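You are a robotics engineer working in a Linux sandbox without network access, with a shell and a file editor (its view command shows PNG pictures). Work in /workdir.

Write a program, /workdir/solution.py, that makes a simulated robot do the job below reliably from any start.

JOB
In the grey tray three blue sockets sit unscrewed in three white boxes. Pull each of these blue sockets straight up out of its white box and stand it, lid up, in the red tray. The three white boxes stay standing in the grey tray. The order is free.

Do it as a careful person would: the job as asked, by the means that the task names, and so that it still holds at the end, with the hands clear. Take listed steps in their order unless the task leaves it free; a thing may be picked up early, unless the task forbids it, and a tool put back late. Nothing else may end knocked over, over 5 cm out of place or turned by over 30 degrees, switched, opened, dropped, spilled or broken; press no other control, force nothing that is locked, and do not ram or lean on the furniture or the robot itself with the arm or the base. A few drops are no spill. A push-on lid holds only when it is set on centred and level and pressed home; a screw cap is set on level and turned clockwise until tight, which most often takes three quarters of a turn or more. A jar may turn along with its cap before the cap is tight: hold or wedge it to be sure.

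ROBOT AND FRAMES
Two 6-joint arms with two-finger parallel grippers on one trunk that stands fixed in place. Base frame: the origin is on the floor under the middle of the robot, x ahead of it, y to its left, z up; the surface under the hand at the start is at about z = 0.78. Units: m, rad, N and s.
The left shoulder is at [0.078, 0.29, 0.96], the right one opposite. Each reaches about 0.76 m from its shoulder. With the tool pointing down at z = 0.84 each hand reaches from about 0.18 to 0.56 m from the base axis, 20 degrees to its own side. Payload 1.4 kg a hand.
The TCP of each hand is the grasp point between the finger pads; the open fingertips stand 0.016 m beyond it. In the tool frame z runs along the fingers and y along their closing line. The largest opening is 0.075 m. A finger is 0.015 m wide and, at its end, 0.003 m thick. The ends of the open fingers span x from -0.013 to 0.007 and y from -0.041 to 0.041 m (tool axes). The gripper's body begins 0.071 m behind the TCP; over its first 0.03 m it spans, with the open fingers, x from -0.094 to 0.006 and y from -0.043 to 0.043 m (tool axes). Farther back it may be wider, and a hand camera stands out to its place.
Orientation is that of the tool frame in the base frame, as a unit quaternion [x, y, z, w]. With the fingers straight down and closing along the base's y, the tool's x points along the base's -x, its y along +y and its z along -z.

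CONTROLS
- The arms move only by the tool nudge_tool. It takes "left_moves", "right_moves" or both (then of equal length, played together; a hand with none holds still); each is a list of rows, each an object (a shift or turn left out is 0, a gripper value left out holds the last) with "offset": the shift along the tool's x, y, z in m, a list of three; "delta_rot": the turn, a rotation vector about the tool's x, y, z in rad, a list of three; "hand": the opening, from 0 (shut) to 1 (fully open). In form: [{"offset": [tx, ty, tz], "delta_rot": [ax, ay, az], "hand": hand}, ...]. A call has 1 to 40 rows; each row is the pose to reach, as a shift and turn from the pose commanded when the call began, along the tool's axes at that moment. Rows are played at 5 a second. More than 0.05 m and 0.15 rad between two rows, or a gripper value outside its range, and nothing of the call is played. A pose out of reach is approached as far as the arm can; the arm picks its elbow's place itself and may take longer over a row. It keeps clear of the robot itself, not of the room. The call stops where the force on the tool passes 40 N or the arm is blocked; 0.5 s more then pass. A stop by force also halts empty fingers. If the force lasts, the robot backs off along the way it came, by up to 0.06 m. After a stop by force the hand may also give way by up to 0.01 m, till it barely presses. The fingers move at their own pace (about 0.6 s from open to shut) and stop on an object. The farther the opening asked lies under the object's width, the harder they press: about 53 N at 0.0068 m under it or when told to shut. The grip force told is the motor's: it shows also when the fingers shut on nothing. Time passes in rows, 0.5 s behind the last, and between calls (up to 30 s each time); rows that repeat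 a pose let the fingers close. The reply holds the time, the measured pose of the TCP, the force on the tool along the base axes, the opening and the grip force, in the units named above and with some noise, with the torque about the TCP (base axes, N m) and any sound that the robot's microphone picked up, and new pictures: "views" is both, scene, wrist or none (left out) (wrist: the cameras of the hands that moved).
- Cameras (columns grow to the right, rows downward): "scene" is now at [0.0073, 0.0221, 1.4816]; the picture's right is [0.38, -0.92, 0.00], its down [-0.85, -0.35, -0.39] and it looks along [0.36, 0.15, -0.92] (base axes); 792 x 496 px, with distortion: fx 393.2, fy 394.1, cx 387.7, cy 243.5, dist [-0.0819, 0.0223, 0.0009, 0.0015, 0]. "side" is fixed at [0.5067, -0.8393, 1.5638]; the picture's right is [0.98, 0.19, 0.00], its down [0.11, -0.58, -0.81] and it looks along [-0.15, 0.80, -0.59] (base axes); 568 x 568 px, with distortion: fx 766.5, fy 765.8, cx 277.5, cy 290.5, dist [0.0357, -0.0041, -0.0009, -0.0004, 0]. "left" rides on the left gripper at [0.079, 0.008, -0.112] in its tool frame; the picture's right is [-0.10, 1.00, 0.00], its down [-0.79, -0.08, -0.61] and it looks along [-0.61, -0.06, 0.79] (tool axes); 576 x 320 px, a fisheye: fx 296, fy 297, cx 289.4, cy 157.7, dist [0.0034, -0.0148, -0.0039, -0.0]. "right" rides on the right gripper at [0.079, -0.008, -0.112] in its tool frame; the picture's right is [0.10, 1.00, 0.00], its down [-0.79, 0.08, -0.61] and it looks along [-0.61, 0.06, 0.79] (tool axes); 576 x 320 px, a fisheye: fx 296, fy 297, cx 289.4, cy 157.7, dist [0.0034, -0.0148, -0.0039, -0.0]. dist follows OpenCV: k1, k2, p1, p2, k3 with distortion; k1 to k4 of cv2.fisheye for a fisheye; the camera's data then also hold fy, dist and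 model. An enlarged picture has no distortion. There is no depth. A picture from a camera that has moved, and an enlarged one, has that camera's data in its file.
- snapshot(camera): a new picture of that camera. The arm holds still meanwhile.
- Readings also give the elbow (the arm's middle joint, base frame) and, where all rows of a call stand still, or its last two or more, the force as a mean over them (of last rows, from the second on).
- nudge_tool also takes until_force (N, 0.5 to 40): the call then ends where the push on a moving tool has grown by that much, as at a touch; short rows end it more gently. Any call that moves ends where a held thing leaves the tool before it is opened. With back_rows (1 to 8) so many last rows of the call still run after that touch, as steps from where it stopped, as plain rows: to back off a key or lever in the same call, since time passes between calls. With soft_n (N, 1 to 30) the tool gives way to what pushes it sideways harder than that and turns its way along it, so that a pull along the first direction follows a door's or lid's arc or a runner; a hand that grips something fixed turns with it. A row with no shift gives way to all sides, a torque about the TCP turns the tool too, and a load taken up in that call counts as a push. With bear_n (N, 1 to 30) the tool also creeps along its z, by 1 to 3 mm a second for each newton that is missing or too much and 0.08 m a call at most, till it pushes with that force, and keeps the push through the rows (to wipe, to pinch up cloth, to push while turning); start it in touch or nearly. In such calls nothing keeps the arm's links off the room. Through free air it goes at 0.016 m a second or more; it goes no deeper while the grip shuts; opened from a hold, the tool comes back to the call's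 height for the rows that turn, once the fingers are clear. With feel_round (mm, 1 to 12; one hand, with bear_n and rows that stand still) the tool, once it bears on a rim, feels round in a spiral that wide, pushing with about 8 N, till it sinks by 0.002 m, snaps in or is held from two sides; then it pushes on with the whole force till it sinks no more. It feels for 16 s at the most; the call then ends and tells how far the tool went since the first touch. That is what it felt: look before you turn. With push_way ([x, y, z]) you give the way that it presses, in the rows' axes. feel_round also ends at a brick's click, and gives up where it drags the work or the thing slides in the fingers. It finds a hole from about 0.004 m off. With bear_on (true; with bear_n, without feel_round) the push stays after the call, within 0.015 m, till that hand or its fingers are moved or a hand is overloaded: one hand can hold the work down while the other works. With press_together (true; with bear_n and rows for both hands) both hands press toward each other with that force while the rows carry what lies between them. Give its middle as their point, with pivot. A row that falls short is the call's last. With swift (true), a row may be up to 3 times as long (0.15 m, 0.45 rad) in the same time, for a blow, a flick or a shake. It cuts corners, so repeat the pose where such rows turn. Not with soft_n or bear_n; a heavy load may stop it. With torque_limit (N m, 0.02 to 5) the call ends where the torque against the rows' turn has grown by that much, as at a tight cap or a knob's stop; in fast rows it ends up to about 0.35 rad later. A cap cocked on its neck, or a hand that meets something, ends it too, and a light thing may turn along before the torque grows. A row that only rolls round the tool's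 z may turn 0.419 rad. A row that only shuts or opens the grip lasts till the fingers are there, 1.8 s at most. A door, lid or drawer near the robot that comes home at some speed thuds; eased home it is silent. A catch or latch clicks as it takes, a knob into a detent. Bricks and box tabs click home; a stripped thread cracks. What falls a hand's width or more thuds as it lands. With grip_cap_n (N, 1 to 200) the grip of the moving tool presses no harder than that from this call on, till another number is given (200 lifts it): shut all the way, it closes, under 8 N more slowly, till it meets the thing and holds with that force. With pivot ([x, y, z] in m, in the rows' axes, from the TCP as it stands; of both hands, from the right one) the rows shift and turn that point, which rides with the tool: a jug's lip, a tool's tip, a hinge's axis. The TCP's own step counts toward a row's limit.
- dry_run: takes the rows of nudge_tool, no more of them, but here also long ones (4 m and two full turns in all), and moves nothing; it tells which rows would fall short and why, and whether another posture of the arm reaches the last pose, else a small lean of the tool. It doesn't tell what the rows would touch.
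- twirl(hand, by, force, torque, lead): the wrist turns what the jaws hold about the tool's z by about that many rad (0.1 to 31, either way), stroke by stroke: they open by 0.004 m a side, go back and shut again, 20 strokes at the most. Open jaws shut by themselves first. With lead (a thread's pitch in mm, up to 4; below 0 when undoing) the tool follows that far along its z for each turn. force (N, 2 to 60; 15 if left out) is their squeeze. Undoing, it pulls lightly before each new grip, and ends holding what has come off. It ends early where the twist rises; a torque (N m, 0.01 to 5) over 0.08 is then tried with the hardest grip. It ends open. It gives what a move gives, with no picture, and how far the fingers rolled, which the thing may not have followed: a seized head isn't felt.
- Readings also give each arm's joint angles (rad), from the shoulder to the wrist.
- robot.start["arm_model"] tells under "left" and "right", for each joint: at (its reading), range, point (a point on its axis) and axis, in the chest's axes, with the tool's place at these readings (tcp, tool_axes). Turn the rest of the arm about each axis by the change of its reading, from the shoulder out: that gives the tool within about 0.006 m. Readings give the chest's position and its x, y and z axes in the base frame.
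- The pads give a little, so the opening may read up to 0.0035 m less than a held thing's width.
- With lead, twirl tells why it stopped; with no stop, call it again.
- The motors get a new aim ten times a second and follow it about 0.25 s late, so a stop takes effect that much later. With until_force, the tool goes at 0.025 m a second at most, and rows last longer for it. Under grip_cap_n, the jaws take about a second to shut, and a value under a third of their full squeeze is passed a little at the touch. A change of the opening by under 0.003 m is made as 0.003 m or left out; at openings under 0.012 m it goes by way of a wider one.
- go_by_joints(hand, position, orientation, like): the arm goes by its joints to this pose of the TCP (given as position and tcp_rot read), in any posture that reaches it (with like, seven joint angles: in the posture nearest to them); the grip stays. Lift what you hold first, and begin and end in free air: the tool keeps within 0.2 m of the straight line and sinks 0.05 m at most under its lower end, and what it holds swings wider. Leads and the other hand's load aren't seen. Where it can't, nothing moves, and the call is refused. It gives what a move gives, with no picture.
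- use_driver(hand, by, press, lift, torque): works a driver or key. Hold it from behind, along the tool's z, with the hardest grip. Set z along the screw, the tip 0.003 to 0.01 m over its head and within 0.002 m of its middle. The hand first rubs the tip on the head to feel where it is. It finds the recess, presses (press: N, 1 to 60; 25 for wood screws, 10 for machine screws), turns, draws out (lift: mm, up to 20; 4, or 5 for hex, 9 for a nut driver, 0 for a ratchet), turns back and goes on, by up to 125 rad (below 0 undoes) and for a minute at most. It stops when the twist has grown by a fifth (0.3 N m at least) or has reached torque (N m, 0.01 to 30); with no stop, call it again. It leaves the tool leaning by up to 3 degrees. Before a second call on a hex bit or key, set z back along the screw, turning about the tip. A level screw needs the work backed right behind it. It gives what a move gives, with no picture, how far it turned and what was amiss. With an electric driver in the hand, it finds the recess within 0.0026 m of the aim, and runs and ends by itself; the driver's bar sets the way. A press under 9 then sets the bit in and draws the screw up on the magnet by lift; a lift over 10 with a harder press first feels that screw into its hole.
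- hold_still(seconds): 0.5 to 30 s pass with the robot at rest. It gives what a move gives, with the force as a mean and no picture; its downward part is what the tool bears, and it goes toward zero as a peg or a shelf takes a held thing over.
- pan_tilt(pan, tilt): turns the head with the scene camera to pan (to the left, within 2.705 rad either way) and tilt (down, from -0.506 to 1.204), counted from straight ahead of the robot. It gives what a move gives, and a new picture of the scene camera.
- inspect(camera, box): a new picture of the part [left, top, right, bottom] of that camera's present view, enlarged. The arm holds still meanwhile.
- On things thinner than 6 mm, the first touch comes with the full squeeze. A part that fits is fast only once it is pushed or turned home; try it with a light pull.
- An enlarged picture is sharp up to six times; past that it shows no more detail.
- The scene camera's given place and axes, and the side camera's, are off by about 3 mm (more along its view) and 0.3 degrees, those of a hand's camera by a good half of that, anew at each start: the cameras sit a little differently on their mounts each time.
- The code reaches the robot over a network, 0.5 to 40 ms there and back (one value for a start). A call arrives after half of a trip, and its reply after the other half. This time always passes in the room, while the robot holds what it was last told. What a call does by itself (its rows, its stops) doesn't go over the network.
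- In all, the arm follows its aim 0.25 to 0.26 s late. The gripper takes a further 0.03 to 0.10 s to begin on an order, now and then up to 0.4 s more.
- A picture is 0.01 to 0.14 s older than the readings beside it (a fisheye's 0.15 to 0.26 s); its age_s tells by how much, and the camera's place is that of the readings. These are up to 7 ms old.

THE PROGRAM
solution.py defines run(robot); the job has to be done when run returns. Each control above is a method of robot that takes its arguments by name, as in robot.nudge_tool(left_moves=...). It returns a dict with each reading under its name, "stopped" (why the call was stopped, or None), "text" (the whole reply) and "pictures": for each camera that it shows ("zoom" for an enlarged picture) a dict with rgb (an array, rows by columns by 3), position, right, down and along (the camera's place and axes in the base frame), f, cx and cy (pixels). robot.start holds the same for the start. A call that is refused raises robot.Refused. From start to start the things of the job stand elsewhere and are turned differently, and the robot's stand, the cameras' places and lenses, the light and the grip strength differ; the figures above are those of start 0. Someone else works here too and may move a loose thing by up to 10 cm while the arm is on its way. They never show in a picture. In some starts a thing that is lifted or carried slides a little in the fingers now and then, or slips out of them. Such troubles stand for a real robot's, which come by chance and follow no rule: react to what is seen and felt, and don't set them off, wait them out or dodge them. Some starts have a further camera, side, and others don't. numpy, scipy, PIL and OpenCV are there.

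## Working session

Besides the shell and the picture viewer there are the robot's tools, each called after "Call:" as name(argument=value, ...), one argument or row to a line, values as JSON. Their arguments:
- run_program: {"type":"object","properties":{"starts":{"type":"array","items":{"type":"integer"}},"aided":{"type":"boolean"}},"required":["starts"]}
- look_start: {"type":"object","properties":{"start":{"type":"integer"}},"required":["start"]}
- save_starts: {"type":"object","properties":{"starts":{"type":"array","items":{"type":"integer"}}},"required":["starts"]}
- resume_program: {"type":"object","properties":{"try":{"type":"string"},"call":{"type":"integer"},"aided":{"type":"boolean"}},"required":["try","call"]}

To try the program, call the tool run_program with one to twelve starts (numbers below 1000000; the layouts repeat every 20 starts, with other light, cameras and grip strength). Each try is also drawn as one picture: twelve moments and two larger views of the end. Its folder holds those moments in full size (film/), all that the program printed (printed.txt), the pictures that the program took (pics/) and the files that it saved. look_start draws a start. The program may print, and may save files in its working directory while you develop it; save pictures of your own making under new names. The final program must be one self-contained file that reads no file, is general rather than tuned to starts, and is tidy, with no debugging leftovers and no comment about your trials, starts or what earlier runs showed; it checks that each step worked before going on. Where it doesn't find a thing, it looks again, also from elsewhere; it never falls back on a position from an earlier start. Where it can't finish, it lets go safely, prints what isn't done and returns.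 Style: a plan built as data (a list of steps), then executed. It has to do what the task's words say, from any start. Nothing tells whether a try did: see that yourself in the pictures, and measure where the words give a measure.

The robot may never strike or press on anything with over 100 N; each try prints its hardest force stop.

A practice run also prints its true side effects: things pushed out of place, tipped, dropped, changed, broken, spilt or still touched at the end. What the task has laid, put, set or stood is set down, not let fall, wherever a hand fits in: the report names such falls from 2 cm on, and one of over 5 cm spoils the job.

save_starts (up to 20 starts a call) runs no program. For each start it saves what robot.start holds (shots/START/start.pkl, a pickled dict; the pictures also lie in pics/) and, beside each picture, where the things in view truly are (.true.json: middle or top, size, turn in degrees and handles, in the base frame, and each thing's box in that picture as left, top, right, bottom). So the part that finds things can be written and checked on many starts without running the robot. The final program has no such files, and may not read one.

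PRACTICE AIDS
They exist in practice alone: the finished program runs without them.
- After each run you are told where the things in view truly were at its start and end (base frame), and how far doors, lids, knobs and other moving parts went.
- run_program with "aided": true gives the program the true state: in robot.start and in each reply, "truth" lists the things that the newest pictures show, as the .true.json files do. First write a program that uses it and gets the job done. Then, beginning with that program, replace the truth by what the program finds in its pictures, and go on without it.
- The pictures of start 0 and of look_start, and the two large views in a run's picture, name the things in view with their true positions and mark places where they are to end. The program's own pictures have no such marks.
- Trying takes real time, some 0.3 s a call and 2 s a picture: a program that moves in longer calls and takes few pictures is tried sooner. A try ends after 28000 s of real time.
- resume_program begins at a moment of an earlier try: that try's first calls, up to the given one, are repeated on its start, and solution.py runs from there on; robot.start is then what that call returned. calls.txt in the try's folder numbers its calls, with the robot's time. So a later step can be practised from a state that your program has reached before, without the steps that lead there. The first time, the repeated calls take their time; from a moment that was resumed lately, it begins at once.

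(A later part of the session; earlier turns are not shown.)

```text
truly, at the end (base frame, m): lidded socket middle [0.489, -0.006, 0.819], turned -90.0 degrees; red reject tray top [0.355, 0.03, 0.783], turned -77.0 degrees; lidded socket middle [0.566, -0.087, 0.819], turned -90.0 degrees; lidded socket middle [0.566, 0.067, 0.819], turned -90.0 degrees; red reject tray middle [0.355, 0.03, 0.795], turned -77.0 degrees; parts scale tare button middle [0.589, -0.42, 0.799], slid to -0.0 (shut 0.0, open 0.002); cross-head screwdriver middle [0.62, 0.334, 0.792], turned -96.0 degrees; socket lid middle [0.564, -0.087, 0.836], turned to -0.0 degrees (shut 0.0, open 115.0); socket lid middle [0.487, -0.006, 0.836], turned to -0.0 degrees (shut 0.0, open 115.0); socket lid middle [0.564, 0.067, 0.836], turned to -0.0 degrees (shut 0.0, open 115.0); socket box middle [0.565, -0.085, 0.804], turned -90.0 degrees; socket box middle [0.488, -0.01, 0.804], turned -90.0 degrees; socket box middle [0.565, 0.065, 0.804], turned -90.0 degrees; socket lid middle [0.651, 0.462, 0.805], turned to -0.0 degrees (shut 0.0, open 115.0); gasket middle [0.65, 0.474, 0.805], turned -99.0 degrees; lidded socket middle [0.649, 0.479, 0.805], turned -105.0 degrees
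truly, parts that move: socket lid turns from 0 (shut) to 115 (open) degrees: -0 at the start, -0 to -0 on the way, -0 at the end; socket lid turns from 0 (shut) to 115 (open) degrees: -0 at the start, -0 to -0 on the way, -0 at the end; socket lid turns from 0 (shut) to 115 (open) degrees: -0 at the start, -0 to -0 on the way, -0 at the end; parts scale tare button slides from 0 (shut) to 2 (open) mm: -0 at the start, -0 to -0 on the way, -0 at the end; socket lid turns from 0 (shut) to 115 (open) degrees: -0 at the start, -0 to -0 on the way, -0 at the end
move t 2.2 err mm [ 0.  -0.5 -1. ] deg [-0.34  0.57  0.  ] F [3.4, 1.1, 1.9] open 0.0749 0.0 None []
move t 4.3 err mm [ 0.3  0.3 -0.1] deg [0.46 0.46 0.11] F [4.2, -1.2, 2.4] open 0.0749 0.0 None []
move t 8.6 err mm [-2.9  3.4 -0.1] deg [ 0.18  0.53 -0.08] F [-2.1, 4.1, -0.2] open 0.0749 0.0 None []
move t 11.5 err mm [-1.5 -0.8 -1.7] deg [ 0.23 -0.11  0.  ] F [-4.4, -2.1, -2.7] open 0.0749 0.0 None []
move t 15.0 err mm [-1.  -3.6  1.2] deg [0.07 0.31 0.14] F [-2.0, -4.6, -0.7] open 0.0749 0.1 None []
move t 18.2 err mm [-2.1  0.6 -1.4] deg [ 0.   -0.34  0.11] F [-3.5, 1.7, -2.7] open 0.0749 0.0 None []

start 30: the program ran to its end; ended at 17 s after 13 calls; force stops 0; side effects: none; picture: runs/007_start30/film.png
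truly, at the start (base frame, m): lidded socket middle [0.439, 0.044, 0.819], turned -90.0 degrees; red reject tray top [0.308, 0.015, 0.783], turned 102.0 degrees; lidded socket middle [0.516, -0.037, 0.819], turned -90.0 degrees; lidded socket middle [0.516, 0.117, 0.819], turned -90.0 degrees; red reject tray middle [0.308, 0.015, 0.795], turned 102.0 degrees; socket lid middle [0.437, 0.044, 0.836], turned to -0.0 degrees (shut 0.0, open 115.0); socket lid middle [0.514, -0.037, 0.836], turned to -0.0 degrees (shut 0.0, open 115.0); socket box middle [0.438, 0.04, 0.804], turned -90.0 degrees; socket lid middle [0.514, 0.117, 0.836], turned to -0.0 degrees (shut 0.0, open 115.0); socket box middle [0.515, -0.035, 0.804], turned -90.0 degrees; socket box middle [0.515, 0.115, 0.804], turned -90.0 degrees; grey parts tray middle [0.48, 0.04, 0.787], turned -90.0 degrees; cross-head screwdriver middle [0.57, 0.384, 0.792], turned -96.0 degrees; parts scale tare button middle [0.539, -0.37, 0.799], slid to -0.0 (shut 0.0, open 0.002); parts scale middle [0.625, -0.315, 0.789], turned -90.0 degrees; gasket carton front flap middle [0.678, 0.323, 0.858], turned to 8.0 degrees (shut -90.0, open 8.0)
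truly, at the end (base frame, m): lidded socket middle [0.439, 0.044, 0.819], turned -90.0 degrees; red reject tray top [0.308, 0.015, 0.783], turned 102.0 degrees; lidded socket middle [0.516, -0.037, 0.819], turned -90.0 degrees; lidded socket middle [0.516, 0.117, 0.819], turned -90.0 degrees; parts scale tare button middle [0.539, -0.37, 0.799], slid to -0.0 (shut 0.0, open 0.002); cross-head screwdriver middle [0.57, 0.384, 0.792], turned -96.0 degrees; socket lid middle [0.514, 0.117, 0.836], turned to -0.0 degrees (shut 0.0, open 115.0); socket lid middle [0.437, 0.044, 0.836], turned to -0.0 degrees (shut 0.0, open 115.0); red reject tray middle [0.308, 0.015, 0.795], turned 102.0 degrees; socket box middle [0.515, 0.115, 0.804], turned -90.0 degrees; socket box middle [0.438, 0.04, 0.804], turned -90.0 degrees; screw middle [0.58, 0.521, 0.824], turned 91.0 degrees; parts scale middle [0.625, -0.315, 0.789], turned -90.0 degrees; grey parts tray middle [0.48, 0.04, 0.787], turned -90.0 degrees; socket lid middle [0.514, -0.037, 0.836], turned to -0.0 degrees (shut 0.0, open 115.0); screw middle [0.58, 0.524, 0.786], turned -96.0 degrees
truly, parts that move: socket lid turns from 0 (shut) to 115 (open) degrees: -0 at the start, -0 to -0 on the way, -0 at the end; socket lid turns from 0 (shut) to 115 (open) degrees: -0 at the start, -0 to -0 on the way, -0 at the end; socket lid turns from 0 (shut) to 115 (open) degrees: -0 at the start, -0 to -0 on the way, -0 at the end; parts scale tare button slides from 0 (shut) to 2 (open) mm: -0 at the start, -0 to -0 on the way, -0 at the end; gasket carton front flap turns from -90 (shut) to 8 (open) degrees: 8 at the start, 8 to 8 on the way, 8 at the end; socket lid turns from 0 (shut) to 115 (open) degrees: -0 at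 the start, -0 to -0 on the way, -0 at the end
move t 2.2 err mm [ 2.2  1.9 -1.9] deg [-0.23 -0.34 -0.23] F [3.5, 0.0, 1.4] open 0.075 0.1 None []
move t 4.1 err mm [-0.2  0.2 -0.7] deg [0.57 0.46 0.11] F [3.6, -0.9, 1.7] open 0.075 0.1 None []
move t 8.5 err mm [-1.9  3.8 -1. ] deg [ 0.21  0.53 -0.19] F [-0.9, 4.1, 0.3] open 0.075 0.0 None []
move t 11.2 err mm [ 0.4 -2.9  1. ] deg [ 0.11 -0.11  0.23] F [-3.3, -2.2, -2.3] open 0.075 0.0 None []
move t 14.5 err mm [-2.1 -3.3  1. ] deg [-0.43  0.24  0.24] F [-1.2, -4.2, 0.6] open 0.075 0.3 None []
move t 17.4 err mm [-0.6  0.1 -1.7] deg [-0.34 -0.34 -0.23] F [-3.3, 1.1, -2.4] open 0.075 0.0 None []

start 31: the program ran to its end; ended at 17 s after 13 calls; force stops 0; side effects: none; picture: runs/007_start31/film.png
truly, at the start (base frame, m): lidded socket middle [0.439, 0.044, 0.819], turned -90.0 degrees; red reject tray top [0.298, -0.017, 0.783], turned 72.0 degrees; lidded socket middle [0.516, -0.037, 0.819], turned -90.0 degrees; lidded socket middle [0.516, 0.117, 0.819], turned -90.0 degrees; socket lid middle [0.437, 0.044, 0.836], turned to -0.0 degrees (shut 0.0, open 115.0); socket lid middle [0.514, 0.117, 0.836], turned to -0.0 degrees (shut 0.0, open 115.0); red reject tray middle [0.298, -0.017, 0.795], turned 72.0 degrees; socket box middle [0.438, 0.04, 0.804], turned -90.0 degrees; socket box middle [0.515, 0.115, 0.804], turned -90.0 degrees; grey parts tray middle [0.48, 0.04, 0.787], turned -90.0 degrees; socket lid middle [0.514, -0.037, 0.836], turned to -0.0 degrees (shut 0.0, open 115.0); cross-head screwdriver middle [0.57, 0.384, 0.792], turned -96.0 degrees; socket box middle [0.515, -0.035, 0.804], turned -90.0 degrees; gasket carton front flap middle [0.678, 0.323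, 0.858], turned to 8.0 degrees (shut -90.0, open 8.0); parts scale tare button middle [0.539, -0.37, 0.799], slid to -0.0 (shut 0.0, open 0.002); gasket carton right flap middle [0.715, 0.251, 0.855], turned to 0.0 degrees (shut -90.0, open 0.0)
truly, at the end (base frame, m): lidded socket middle [0.439, 0.044, 0.819], turned -90.0 degrees; red reject tray top [0.298, -0.017, 0.783], turned 72.0 degrees; lidded socket middle [0.516, -0.037, 0.819], turned -90.0 degrees; lidded socket middle [0.516, 0.117, 0.819], turned -90.0 degrees; parts scale tare button middle [0.539, -0.37, 0.799], slid to -0.0 (shut 0.0, open 0.002); cross-head screwdriver middle [0.57, 0.384, 0.792], turned -96.0 degrees; socket lid middle [0.514, 0.117, 0.836], turned to -0.0 degrees (shut 0.0, open 115.0); socket lid middle [0.437, 0.044, 0.836], turned to -0.0 degrees (shut 0.0, open 115.0); red reject tray middle [0.298, -0.017, 0.795], turned 72.0 degrees; socket box middle [0.515, 0.115, 0.804], turned -90.0 degrees; socket box middle [0.438, 0.04, 0.804], turned -90.0 degrees; screw middle [0.581, 0.521, 0.824], turned 91.0 degrees; parts scale middle [0.625, -0.315, 0.789], turned -90.0 degrees; socket lid middle [0.514, -0.037, 0.836], turned to -0.0 degrees (shut 0.0, open 115.0); grey parts tray middle [0.48, 0.04, 0.787], turned -90.0 degrees; socket lid middle [0.601, 0.512, 0.805], turned to -0.0 degrees (shut 0.0, open 115.0)
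truly, parts that move: socket lid turns from 0 (shut) to 115 (open) degrees: -0 at the start, -0 to -0 on the way, -0 at the end; socket lid turns from 0 (shut) to 115 (open) degrees: -0 at the start, -0 to -0 on the way, -0 at the end; socket lid turns from 0 (shut) to 115 (open) degrees: -0 at the start, -0 to -0 on the way, -0 at the end; gasket carton front flap turns from -90 (shut) to 8 (open) degrees: 8 at the start, 8 to 8 on the way, 8 at the end; parts scale tare button slides from 0 (shut) to 2 (open) mm: -0 at the start, -0 to -0 on the way, -0 at the end; gasket carton right flap turns from -90 (shut) to 0 (open) degrees: 0 at the start, 0 to 0 on the way, 0 at the end; socket lid turns from 0 (shut) to 115 (open) degrees: -0 at the start, -0 to -0 on the way, -0 at the end
move t 2.0 err mm [ 0.5 -1.2 -1.8] deg [-0.34  0.34 -0.11] F [5.4, 0.5, 1.9] open 0.0749 0.1 None []
move t 3.7 err mm [ 3.6  0.1 -0.6] deg [ 0.34 -0.11  0.12] F [3.0, -1.1, 1.5] open 0.0749 0.0 None []
move t 8.3 err mm [-2.   2.   1.3] deg [ 0.06  0.66 -0.  ] F [-1.6, 2.5, -0.5] open 0.0749 0.1 None []
move t 11.3 err mm [-1.4 -0.7 -2. ] deg [0.11 0.   0.23] F [-4.5, -2.4, -2.9] open 0.0749 0.0 None []
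move t 14.4 err mm [-2.3 -1.7  0.1] deg [-0.15  0.65  0.33] F [-0.1, -4.0, -0.4] open 0.0749 0.1 None []
move t 17.2 err mm [-0.6  0.9 -1.8] deg [ 0.11 -0.23 -0.11] F [-2.5, 1.3, -2.4] open 0.0749 0.1 None []
```

```bash
cd /workdir && ls && cat kin.py && cat explib.py && cat explib2.py && cat fit1.py
```

```text
d
dump.py
exp.py
explib.py
explib2.py
fit0.py
fit1.py
fr.py
kin.py
m.py
mont.py
pics
runs
shots
solution.py
start0
tab.py
import numpy as np,pickle
from scipy.spatial.transform import Rotation as Rot
from scipy.optimize import least_squares
class Arm:
    def __init__(s,start,side):
        m=start['arm_model'][side]; s.m=m
        s.at=np.array(m['at']); s.rng=np.array(m['range']); s.pt=np.array(m['point'])+start['chest position']; s.ax=np.array(m['axis'])
        s.tcp=np.array(m['tcp'])+start['chest position']; s.R=np.array(m['tool_axes']).T
        s.idx=[0,1,3,4,5,6]
    def fk(s,q):
        p=s.tcp.copy(); R=s.R.copy()
        for i in s.idx[::-1]:
            Q=Rot.from_rotvec(s.ax[i]/np.linalg.norm(s.ax[i])*(q[i]-s.at[i])).as_matrix()
            p=s.pt[i]+Q@(p-s.pt[i]); R=Q@R
        return p,R
    def ik(s,p,R,q0=None):
        def full(x):
            q=np.zeros(7); q[s.idx]=x; return q
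        def res(x):
            a,B=s.fk(full(x)); return np.r_[a-p,0.2*Rot.from_matrix(B@R.T).as_rotvec()]
        r=least_squares(res,(s.at if q0 is None else q0)[s.idx],bounds=(s.rng[s.idx,0],s.rng[s.idx,1]))
        return full(r.x),np.linalg.norm(r.fun)
def tool(yaw,tilt):
    return Rot.from_euler('z',yaw).as_matrix()@Rot.from_euler('y',-tilt).as_matrix()@np.diag([-1.,1,-1])
if __name__=='__main__':
    d=pickle.load(open('shots/0/start.pkl','rb'))
    A=Arm(d,'left')
    print(A.fk(np.array([0.494, 1.004, 0.0, 0.604, 1.456, 1.576, 0.49])))
    print(A.fk(np.array([0.496, 0.993, 0.0, 0.761, 1.382, 1.576, 0.49])))
    for p in [(0.439,-0.006),(0.489,0.044),(0.539,-0.006),(0.516,0.013),(0.566,0.013),(0.616,0.013),(0.616,0.067),(0.616,0.167),(0.3,0.0),(0.4,-0.1),(0.29,0.1)]:
        for yaw in (0,-15,-30):
            out=[]
            for z in (0.84,0.90):
                for t in range(0,70,2):
                    q,e=A.ik(np.array([*p,z]),tool(np.radians(yaw),np.radians(t)))
                    if e<1e-4 and q[3]>0.55: break
                out.append((t,q.round(2).tolist()))
            print(p,yaw,out)
import numpy as np, pickle
from scipy.spatial.transform import Rotation as Rot
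LOG=[]
def tool(yaw,tilt):
    return Rot.from_euler('z',np.radians(yaw)).as_matrix()@Rot.from_euler('y',-np.radians(tilt)).as_matrix()@np.diag([-1.,1,-1])
class H:
    def __init__(s,robot,side):
        s.robot,s.side=robot,side; s.r=robot.start
        s.p,s.R=s.read()
    def read(s):
        return np.array(s.r[s.side+'_position']),Rot.from_quat(s.r[s.side+'_tcp_rot']).as_matrix()
    def rep(s,tag):
        p,R=s.read()
        if tag: print(tag,'t',s.r['time'],'err mm',((p-s.p)*1000).round(1),'deg',np.degrees(Rot.from_matrix(R@s.R.T).as_rotvec()).round(2),'F',s.r[s.side+'_wrist_force'],'open',s.r[s.side+'_opening'],s.r[s.side+'_grip_force'],s.r['stopped'],[k+str(v) for k,v in s.r.items() if 'reach' in k or 'sound' in k or 'heard' in k])
    def move(s,p,R=None,step=0.03,wait=0,hand=None,tag='move',**kw):
        p=np.array(p,float); R=s.R if R is None else R
        d=s.R.T@(p-s.p); w=Rot.from_matrix(s.R.T@R).as_rotvec()
        n=max(1,int(np.ceil(max(np.linalg.norm(d)/step,np.linalg.norm(w)/0.12))))
        rows=[dict(offset=(d*min(k,n)/n).tolist(),delta_rot=(w*min(k,n)/n).tolist()) for k in range(1,n+1+wait)]
        if hand is not None:
            for r in rows: r['hand']=hand
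        s.r=s.robot.nudge_tool(**{s.side+'_moves':rows},**kw); s.p,s.R=p,R; s.rep(tag); return s.r
    def hold(s,t):
        s.r=s.robot.hold_still(seconds=t); s.rep('hold')
    def shot(s,tag,camera=None,box=None):
        camera=camera or s.side
        r=s.robot.inspect(camera=camera,box=[int(v) for v in box]) if box is not None else s.robot.snapshot(camera=camera)
        pic=r['pictures']['zoom' if box is not None else camera]
        LOG.append(dict(tag=tag,camera=camera,side=s.side,box=box,pic=pic,truth=r.get('truth'),state={k:v for k,v in s.r.items() if k not in('pictures','text')},cmd=(s.p,s.R)))
        return pic
def project(c,P):
    P=np.atleast_2d(P)-c['position']; x,y,z=P@c['right'],P@c['down'],P@c['along']
    m=c.get('model'); fy=c.get('fy',c['f'])
    if m=='fisheye':
        r=np.hypot(x,y); t=np.arctan2(r,z); k=c['dist']; td=t*(1+k[0]*t**2+k[1]*t**4+k[2]*t**6+k[3]*t**8)
        a,b=x/r*td,y/r*td
    else:
        a,b=x/z,y/z
        if m=='radial':
            k1,k2,p1,p2,k3=c['dist']; r2=a*a+b*b; g=1+k1*r2+k2*r2**2+k3*r2**3
            a,b=a*g+2*p1*a*b+p2*(r2+2*a*a),b*g+p1*(r2+2*b*b)+2*p2*a*b
    return np.c_[c['f']*a+c['cx'],fy*b+c['cy']]
def boxat(c,P,half):
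    h,w=c['rgb'].shape[:2]
    u,v=project(c,P)[0]; u=np.clip(u,half,w-half); v=np.clip(v,half,h-half); return [u-half,v-half,u+half,v+half]
def save():
    pickle.dump(LOG,open('log.pkl','wb'))
import cv2
from scipy.optimize import least_squares
from scipy.ndimage import map_coordinates
def rrect(hx,hy,r,z,n=6,c=(0,0)):
    P=[]
    for k,(sx,sy) in enumerate([(1,1),(-1,1),(-1,-1),(1,-1)]):
        a=np.linspace(0,np.pi/2,n)+k*np.pi/2
        P.append(np.c_[c[0]+sx*(hx-r)+r*np.cos(a),c[1]+sy*(hy-r)+r*np.sin(a),np.full(n,z)])
    return np.vstack(P)
def ring(r,z,n=48,cx=0):
    a=np.arange(n)*2*np.pi/n; return np.c_[cx+r*np.cos(a),r*np.sin(a),np.full(n,z)]
def rbox(x0,x1,y0,y1,z0,z1,r=0.8):
    c=((x0+x1)/2,(y0+y1)/2); hx,hy=(x1-x0)/2,(y1-y0)/2
    return np.vstack([rrect(hx,hy,r,z0+r,3,c),rrect(hx,hy,r,z1-r,3,c),rrect(hx-r*.7,hy-r*.7,r*.3,z1,2,c),rrect(hx-r*.7,hy-r*.7,r*.3,z0,2,c)])
D0=dict(ft=3,fr=4,lr=21.5,lz=10,r2=20,z2=11.8,r3=17,z3=12.8,tx=-25.5,ty=8,tz0=9,tz1=11.5,hx=27,hy=8,hz0=8,hz1=12.5,gx=27,gy0=8.5,gy1=11.5,gz=12.5,gx0=20.5,lcx=0)
def parts(d):
    return [p/1000 for p in [np.vstack([rrect(25,25,d['fr'],0),rrect(25,25,d['fr'],d['ft'])]),
      np.vstack([ring(d['lr'],3.5,cx=d['lcx']),ring(d['lr'],d['lz'],cx=d['lcx']),ring(d['r2'],d['z2'],cx=d['lcx']),ring(d['r3'],d['z3'],cx=d['lcx'])]),
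      rbox(d['tx'],-18,-d['ty'],d['ty'],d['tz0'],d['tz1']),rbox(18,d['hx'],-d['hy'],d['hy'],d['hz0'],d['hz1']),
      rbox(d['gx0'],d['gx'],d['gy0'],d['gy1'],2,d['gz']),rbox(d['gx0'],d['gx'],-d['gy1'],-d['gy0'],2,d['gz'])]]
def sdf(hullpts,q):
    h=hullpts[cv2.convexHull(hullpts.astype(np.float32),returnPoints=False)[:,0]]
    e=np.roll(h,-1,0)-h; n=np.c_[e[:,1],-e[:,0]]/np.maximum(np.linalg.norm(e,axis=1),1e-9)[:,None]
    return (q@n.T-(n*h).sum(1)).max(1)
def outline(c,seed):
    im=c['rgb'].astype(np.float32); b=im[...,2]-(im[...,0]+im[...,1])/2
    m=((b>0.22*im[...,2])&(b>18)).astype(np.uint8)
    n,lab=cv2.connectedComponents(m); l=lab[int(seed[1]),int(seed[0])]
    cs=max(cv2.findContours((lab==l).astype(np.uint8),cv2.RETR_EXTERNAL,cv2.CHAIN_APPROX_NONE)[0],key=len)[:,0].astype(float)
    t=np.roll(cs,-3,0)-np.roll(cs,3,0); nn=np.c_[-t[:,1],t[:,0]]/np.maximum(np.linalg.norm(t,axis=1),1e-9)[:,None]
    cs,nn=cs[::3],nn[::3]
    s=np.arange(-4,4.01,0.25); Q=cs[:,None]+nn[:,None]*s[None,:,None]
    pr=map_coordinates(b,[Q[...,1],Q[...,0]],order=1,mode='nearest')
    hi,lo=pr[:,:4].mean(1),pr[:,-4:].mean(1)
    off=-4+0.25*(np.clip((pr-lo[:,None])/np.maximum(hi-lo,1)[:,None],0,1).sum(1)-0.5)
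    g=map_coordinates(im.mean(2),[Q[:,-1,1],Q[:,-1,0]],order=1,mode='nearest')
    h,w=m.shape; ok=(hi-lo>15)&(g>60)&(cs.min(1)>5)&(cs[:,0]<w-6)&(cs[:,1]<h-6)
    return (cs+nn*off[:,None])[ok]
def resid(c,q,P,x,S):
    R=Rot.from_rotvec(x[3:]).as_matrix()
    return np.min([sdf(project(c,p@R.T+S+x[:3]),q) for p in P],0)
D1={'ft': 3.3, 'fr': 5.0, 'lr': 21.66, 'lz': 12.84, 'r2': 22.06, 'z2': 11.48, 'r3': 17.0, 'z3': 12.8, 'tx': -26.82, 'ty': 7.52, 'tz0': 9.01, 'tz1': 11.9, 'hx': 26.31, 'hy': 7.56, 'hz0': 8.57, 'hz1': 13.6, 'gx': 26.57, 'gy0': 9.01, 'gy1': 11.29, 'gz': 12.52, 'gx0': 19.67, 'lcx': -0.01}
P1=parts(D1)

def see(L,S,tag):
    c=L.shot(tag+'full'); c=L.shot(tag,box=boxat(c,S+[0,0,0.005],100))
    q=outline(c,project(c,S+[0,0,0.011])[0]); x=np.zeros(6)
    for sc in(20,4,1): x=least_squares(lambda x:resid(c,q,P1,x,S),x,loss='cauchy',f_scale=sc,x_scale=[.001]*3+[.02]*3).x
    Q=Rot.from_rotvec(x[3:]).as_matrix(); p,R=L.read()
    print(tag,'fit',len(q),np.median(abs(resid(c,q,P1,x,S))).round(2),'tcp in socket',(Q.T@(p-S-x[:3])*1000).round(1),'rot',np.degrees(x[3:]).round(1))
    return S+x[:3],Q
def servo(L,p,R,n=12,tol=0.0005):
    for k in range(n):
        a,B=L.read(); e=p-a; w=Rot.from_matrix(R@B.T).as_rotvec()
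        print('   servo',k,(e*1000).round(1),np.degrees(w).round(2))
        if np.abs(e).max()<tol and np.linalg.norm(w)<0.012: return
        L.move(L.p+e*(1 if k==0 else 0.8),Rot.from_rotvec(w*(1 if k==0 else 0.8)).as_matrix()@L.R,tag=None)
from fit0 import *
D1={'ft': 3.3, 'fr': 5.0, 'lr': 21.66, 'lz': 12.84, 'r2': 22.06, 'z2': 11.48, 'r3': 17.0, 'z3': 12.8, 'tx': -26.82, 'ty': 7.52, 'tz0': 9.01, 'tz1': 11.9, 'hx': 26.31, 'hy': 7.56, 'hz0': 8.57, 'hz1': 13.6, 'gx': 26.57, 'gy0': 9.01, 'gy1': 11.29, 'gz': 12.52, 'gx0': 19.67, 'lcx': -0.01}
P1=parts(D1)
if __name__=='__main__':
    L=pickle.load(open('runs/003_start0/log.pkl','rb'))
    S=np.array([0.488,0.044,0.825])
    for e in L:
        if e['tag'] in('step','stepfull'):
            c=e['pic']; q=outline(c,project(c,S+[0,-0.01,0.012])[0]); x=np.zeros(6)
            for sc in(20,4,1): x=least_squares(lambda x:resid(c,q,P1,x,S),x,loss='cauchy',f_scale=sc,x_scale=[.001]*3+[.02]*3).x
            r=resid(c,q,P1,x,S); print(e['tag'],len(q),(x[:3]*1000).round(1),np.degrees(x[3:]).round(1),np.median(abs(r)).round(2),e['state']['left_joint angles'])
```

```bash
cd /workdir && cat fit0.py && cat exp.py && cat dump.py m.py tab.py && python tab.py | head -40
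```

```text
import numpy as np,pickle,cv2
from scipy.spatial.transform import Rotation as Rot
from scipy.optimize import least_squares
from scipy.ndimage import map_coordinates
from explib import project
def rrect(hx,hy,r,z,n=6,c=(0,0)):
    P=[]
    for k,(sx,sy) in enumerate([(1,1),(-1,1),(-1,-1),(1,-1)]):
        a=np.linspace(0,np.pi/2,n)+k*np.pi/2
        P.append(np.c_[c[0]+sx*(hx-r)+r*np.cos(a),c[1]+sy*(hy-r)+r*np.sin(a),np.full(n,z)])
    return np.vstack(P)
def ring(r,z,n=48,cx=0):
    a=np.arange(n)*2*np.pi/n; return np.c_[cx+r*np.cos(a),r*np.sin(a),np.full(n,z)]
def rbox(x0,x1,y0,y1,z0,z1,r=0.8):
    c=((x0+x1)/2,(y0+y1)/2); hx,hy=(x1-x0)/2,(y1-y0)/2
    return np.vstack([rrect(hx,hy,r,z0+r,3,c),rrect(hx,hy,r,z1-r,3,c),rrect(hx-r*.7,hy-r*.7,r*.3,z1,2,c),rrect(hx-r*.7,hy-r*.7,r*.3,z0,2,c)])
D0=dict(ft=3,fr=4,lr=21.5,lz=10,r2=20,z2=11.8,r3=17,z3=12.8,tx=-25.5,ty=8,tz0=9,tz1=11.5,hx=27,hy=8,hz0=8,hz1=12.5,gx=27,gy0=8.5,gy1=11.5,gz=12.5,gx0=20.5,lcx=0)
def parts(d):
    return [p/1000 for p in [np.vstack([rrect(25,25,d['fr'],0),rrect(25,25,d['fr'],d['ft'])]),
      np.vstack([ring(d['lr'],3.5,cx=d['lcx']),ring(d['lr'],d['lz'],cx=d['lcx']),ring(d['r2'],d['z2'],cx=d['lcx']),ring(d['r3'],d['z3'],cx=d['lcx'])]),
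      rbox(d['tx'],-18,-d['ty'],d['ty'],d['tz0'],d['tz1']),rbox(18,d['hx'],-d['hy'],d['hy'],d['hz0'],d['hz1']),
      rbox(d['gx0'],d['gx'],d['gy0'],d['gy1'],2,d['gz']),rbox(d['gx0'],d['gx'],-d['gy1'],-d['gy0'],2,d['gz'])]]
def sdf(hullpts,q):
    h=hullpts[cv2.convexHull(hullpts.astype(np.float32),returnPoints=False)[:,0]]
    e=np.roll(h,-1,0)-h; n=np.c_[e[:,1],-e[:,0]]/np.maximum(np.linalg.norm(e,axis=1),1e-9)[:,None]
    return (q@n.T-(n*h).sum(1)).max(1)
def outline(c,seed):
    im=c['rgb'].astype(np.float32); b=im[...,2]-(im[...,0]+im[...,1])/2
    m=((b>0.22*im[...,2])&(b>18)).astype(np.uint8)
    n,lab=cv2.connectedComponents(m); l=lab[int(seed[1]),int(seed[0])]
    cs=max(cv2.findContours((lab==l).astype(np.uint8),cv2.RETR_EXTERNAL,cv2.CHAIN_APPROX_NONE)[0],key=len)[:,0].astype(float)
    t=np.roll(cs,-3,0)-np.roll(cs,3,0); nn=np.c_[-t[:,1],t[:,0]]/np.maximum(np.linalg.norm(t,axis=1),1e-9)[:,None]
    cs,nn=cs[::3],nn[::3]
    s=np.arange(-4,4.01,0.25); Q=cs[:,None]+nn[:,None]*s[None,:,None]
    pr=map_coordinates(b,[Q[...,1],Q[...,0]],order=1,mode='nearest')
    hi,lo=pr[:,:4].mean(1),pr[:,-4:].mean(1)
    off=-4+0.25*(np.clip((pr-lo[:,None])/np.maximum(hi-lo,1)[:,None],0,1).sum(1)-0.5)
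    g=map_coordinates(im.mean(2),[Q[:,-1,1],Q[:,-1,0]],order=1,mode='nearest')
    h,w=m.shape; ok=(hi-lo>15)&(g>60)&(cs.min(1)>5)&(cs[:,0]<w-6)&(cs[:,1]<h-6)
    return (cs+nn*off[:,None])[ok]
def resid(c,q,P,x,S):
    R=Rot.from_rotvec(x[3:]).as_matrix()
    return np.min([sdf(project(c,p@R.T+S+x[:3]),q) for p in P],0)
if __name__=='__main__':
    L=pickle.load(open('runs/003_start0/log.pkl','rb'))
    S=np.array([0.488,0.044,0.825])
    V=[]
    for e in L:
        if e['tag'] in('z0','z1','z2','z4','z5','z6','z3','s0'):
            c=e['pic']; q=outline(c,project(c,S+[0,0,0.008])[0]); V.append((e,c,q))
    X=[]
    for e,c,q in V:
        x=np.zeros(6)
        for sc in(20,4,1): x=least_squares(lambda x:resid(c,q,parts(D0),x,S),x,loss='cauchy',f_scale=sc,x_scale=[.001]*3+[.02]*3).x
        r=resid(c,q,parts(D0),x,S); print(e['tag'],len(q),(x[:3]*1000).round(1),np.degrees(x[3:]).round(1),np.median(abs(r)).round(2)); X.append(x)
    K=list(D0); d0=np.array([D0[k] for k in K],float)
    def f(z):
        P=parts(dict(zip(K,z[:len(K)])))
        return np.concatenate([resid(c,q,P,z[len(K)+6*i:len(K)+6*i+6],S) for i,(e,c,q) in enumerate(V)]+[(z[:len(K)]-d0)*0.5])
    z=least_squares(f,np.r_[d0,np.ravel(X)],loss='cauchy',f_scale=1,x_scale=np.r_[np.ones(len(K)),np.tile([.001]*3+[.02]*3,len(V))],max_nfev=40).x
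    d=dict(zip(K,z[:len(K)].round(2).tolist())); print(d)
    for i,(e,c,q) in enumerate(V):
        x=z[len(K)+6*i:len(K)+6*i+6]; r=resid(c,q,parts(d),x,S)
        print(e['tag'],len(q),(x[:3]*1000).round(1),np.degrees(x[3:]).round(1),np.median(abs(r)).round(2))
        im=c['rgb'][:,:,::-1].copy(); R=Rot.from_rotvec(x[3:]).as_matrix()
        for p in parts(d): cv2.polylines(im,[cv2.convexHull((project(c,p@R.T+S+x[:3])*16).astype(np.int32))],True,(0,255,0),1,cv2.LINE_AA,4)
        for a,rr in zip(q,r):
            if abs(rr)>1.5: cv2.circle(im,tuple(int(v) for v in a),1,(0,0,255),-1)
        cv2.imwrite(f'd/fit_{e["tag"]}.png',im)
def run(robot):
    L,Rr=H(robot,'left'),H(robot,'right')
    T=[t for t in robot.start['truth'] if t['name']=='red reject tray' and 'centre' in t][0]; C=np.array(T['centre'])
    Rr.move([0.27,-0.33,0.98]); L.move([0.27,0.33,0.98])
    r=robot.pan_tilt(pan=0.0,tilt=1.0); c=r['pictures']['scene']
    LOG.append(dict(tag='scene',pic=c,truth=r.get('truth')))
    L.shot('work',camera='scene',box=[260,120,500,340])
    L.shot('tray',camera='scene',box=boxat(c,C,66))
    for A,sg in((L,1),(Rr,-1)):
        A.move([C[0]-0.04,C[1],0.90],tool(-15*sg,30),wait=2)
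        A.shot(A.side+'_tray'); A.shot(A.side+'_tips',box=[196,70,386,170])
        A.move([0.27,0.33*sg,0.98],tool(0,0))
    save()
import pickle,sys,cv2,os
run=sys.argv[1]
L=pickle.load(open(f'runs/{run}/log.pkl','rb'))
os.makedirs(f'd/{run}',exist_ok=True)
for i,e in enumerate(L): cv2.imwrite(f'd/{run}/{i:03d}_{e["tag"]}.png',e['pic']['rgb'][:,:,::-1])
import sys,cv2,numpy as np
# usage: m.py out cols cellw files...
out,cols,w=sys.argv[1],int(sys.argv[2]),int(sys.argv[3])
ims=[]
for f in sys.argv[4:]:
    im=cv2.imread(f); im=cv2.resize(im,(w,int(im.shape[0]*w/im.shape[1])),interpolation=cv2.INTER_AREA if w<im.shape[1] else cv2.INTER_CUBIC)
    p=f.split('/'); cv2.putText(im,(p[1] if len(p)>2 else '')+' '+p[-1][:-4],(4,14),0,0.45,(0,255,255),1); ims.append(im)
rows=[]
for i in range(0,len(ims),cols):
    r=ims[i:i+cols]; h=max(a.shape[0] for a in r)
    r=[np.pad(a,((0,h-a.shape[0]),(0,0),(0,0))) for a in r]+[np.zeros((h,w,3),np.uint8)]*(cols-len(r))
    rows.append(np.hstack(r))
cv2.imwrite(out,np.vstack(rows))
import json,pickle,glob
for s in range(20):
    d=pickle.load(open(f'shots/{s}/start.pkl','rb'))
    T={}
    for f in glob.glob(f'shots/{s}/pics/*.true.json'):
        for t in json.load(open(f))['things']:
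            if 'centre' in t: T[(t['name'],tuple(t['centre']))]=t
    print('==',s,list(d['pictures']),d['left_position'],d['right_position'],d['head pan, tilt'],d['chest position'], d['pictures']['scene']['position'])
    for k in sorted(T):
        t=T[k]
        if t['name']=='socket lid': print('   lid',t['centre'],t['pivot']); continue
        print('  ',t['name'],t['centre'],t.get('size'),t.get('yaw'),t.get('tilt'),t.get('foot_top_z'))
== 0 ['scene', 'right', 'left', 'side'] [0.3, 0.148, 0.9668] [0.2651, -0.0664, 0.9665] [0.393, 1.176] [0.0001, 0.0001, 0.96] [0.0073 0.0221 1.4816]
   cross-head screwdriver [0.62, 0.384, 0.792] [0.023, 0.027, 0.24] -96.0 90 [0.78, 0.803]
   grey parts tray [0.53, 0.04, 0.787] [0.24, 0.17, 0.014] -90.0 0 [0.78, 0.794]
   lidded socket [0.489, 0.044, 0.819] [0.05, 0.052, 0.037] -90.0 0 [0.801, 0.838]
   lidded socket [0.566, -0.037, 0.819] [0.05, 0.052, 0.037] -90.0 0 [0.801, 0.838]
   lidded socket [0.566, 0.117, 0.819] [0.05, 0.052, 0.037] -90.0 0 [0.801, 0.838]
   red reject tray [0.345, 0.067, 0.795] [0.16, 0.11, 0.03] 93.0 0 [0.78, 0.81]
   socket box [0.488, 0.04, 0.804] [0.05, 0.05, 0.042] -90.0 0 [0.783, 0.825]
   socket box [0.565, -0.035, 0.804] [0.05, 0.05, 0.042] -90.0 0 [0.783, 0.825]
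   socket box [0.565, 0.115, 0.804] [0.05, 0.05, 0.042] -90.0 0 [0.783, 0.825]
   lid [0.487, 0.044, 0.836] [0.511, 0.044, 0.835]
   lid [0.564, -0.037, 0.836] [0.589, -0.037, 0.835]
   lid [0.564, 0.117, 0.836] [0.589, 0.117, 0.835]
== 1 ['scene', 'right', 'left', 'side'] [0.2969, 0.2553, 0.9653] [0.2691, -0.0359, 0.9672] [0.585, 1.171] [-0.0001, 0.0001, 0.9601] [0.0025 0.0321 1.4818]
   cross-head screwdriver [0.62, 0.434, 0.792] [0.023, 0.027, 0.24] -96.0 90 [0.78, 0.803]
   grey parts tray [0.53, 0.09, 0.787] [0.24, 0.17, 0.014] -90.0 0 [0.78, 0.794]
   lidded socket [0.489, 0.094, 0.819] [0.05, 0.052, 0.037] -90.0 0 [0.801, 0.838]
   lidded socket [0.566, 0.013, 0.819] [0.05, 0.052, 0.037] -90.0 0 [0.801, 0.838]
   lidded socket [0.566, 0.167, 0.819] [0.05, 0.052, 0.037] -90.0 0 [0.801, 0.838]
   red reject tray [0.355, 0.173, 0.795] [0.16, 0.11, 0.03] 100.0 0 [0.78, 0.81]
   socket box [0.488, 0.09, 0.804] [0.05, 0.05, 0.042] -90.0 0 [0.783, 0.825]
   socket box [0.565, 0.015, 0.804] [0.05, 0.05, 0.042] -90.0 0 [0.783, 0.825]
   socket box [0.565, 0.165, 0.804] [0.05, 0.05, 0.042] -90.0 0 [0.783, 0.825]
   lid [0.487, 0.094, 0.836] [0.512, 0.094, 0.835]
   lid [0.564, 0.013, 0.836] [0.589, 0.013, 0.835]
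   lid [0.564, 0.167, 0.836] [0.589, 0.167, 0.835]
== 2 ['scene', 'right', 'left', 'side'] [0.3469, 0.1913, 0.9665] [0.2628, -0.0816, 1.0241] [0.569, 0.956] [0.0, 0.0, 0.96] [0.0149 0.039  1.4958]
   cross-head screwdriver [0.57, 0.434, 0.792] [0.023, 0.027, 0.24] -96.0 90 [0.78, 0.803]
   gasket carton front flap [0.678, 0.373, 0.858] None None None None
   gasket carton right flap [0.715, 0.301, 0.855] None None None None
   grey parts tray [0.48, 0.09, 0.787] [0.24, 0.17, 0.014] -90.0 0 [0.78, 0.794]
   lidded socket [0.439, 0.094, 0.819] [0.05, 0.052, 0.037] -90.0 0 [0.801, 0.838]
   lidded socket [0.516, 0.013, 0.819] [0.05, 0.052, 0.037] -90.0 0 [0.801, 0.838]
   lidded socket [0.516, 0.167, 0.819] [0.05, 0.052, 0.037] -90.0 0 [0.801, 0.838]
   parts scale tare button [0.539, -0.32, 0.799] None None None None
   red reject tray [0.318, 0.041, 0.795] [0.16, 0.11, 0.03] 93.0 0 [0.78, 0.81]
   socket box [0.438, 0.09, 0.804] [0.05, 0.05, 0.042] -90.0 0 [0.783, 0.825]
   socket box [0.515, 0.015, 0.804] [0.05, 0.05, 0.042] -90.0 0 [0.783, 0.825]
   socket box [0.515, 0.165, 0.804] [0.05, 0.05, 0.042] -90.0 0 [0.783, 0.825]
   lid [0.437, 0.094, 0.836] [0.462, 0.094, 0.835]Traceback (most recent call last):
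  File "/workdir/tab.py", line 12, in <module>
    print('  ',t['name'],t['centre'],t.get('size'),t.get('yaw'),t.get('tilt'),t.get('foot_top_z'))
    ~~~~~^^^^^^^^^^^^^^^^^^^^^^^^^^^^^^^^^^^^^^^^^^^^^^^^^^^^^^^^^^^^^^^^^^^^^^^^^^^^^^^^^^^^^^^^^
BrokenPipeError: [Errno 32] Broken pipe
```

```bash
cd /workdir && for s in $(seq 20 31); do python dump.py 007_start$s; done; ls d/007_start20; python m.py d/m1.png 3 600 d/007_start2{0,1,2,3,4,5}/000_scene.png && python m.py d/m2.png 4 460 d/007_start{20,21,22,23,24,25,26,28}/003_left_tray.png d/007_start{20,21,22,23}/004_left_tips.png d/007_start{20,21,22,23}/006_right_tips.png
```

```text
000_scene.png
001_work.png
002_tray.png
003_left_tray.png
004_left_tips.png
005_right_tray.png
006_right_tips.png
```

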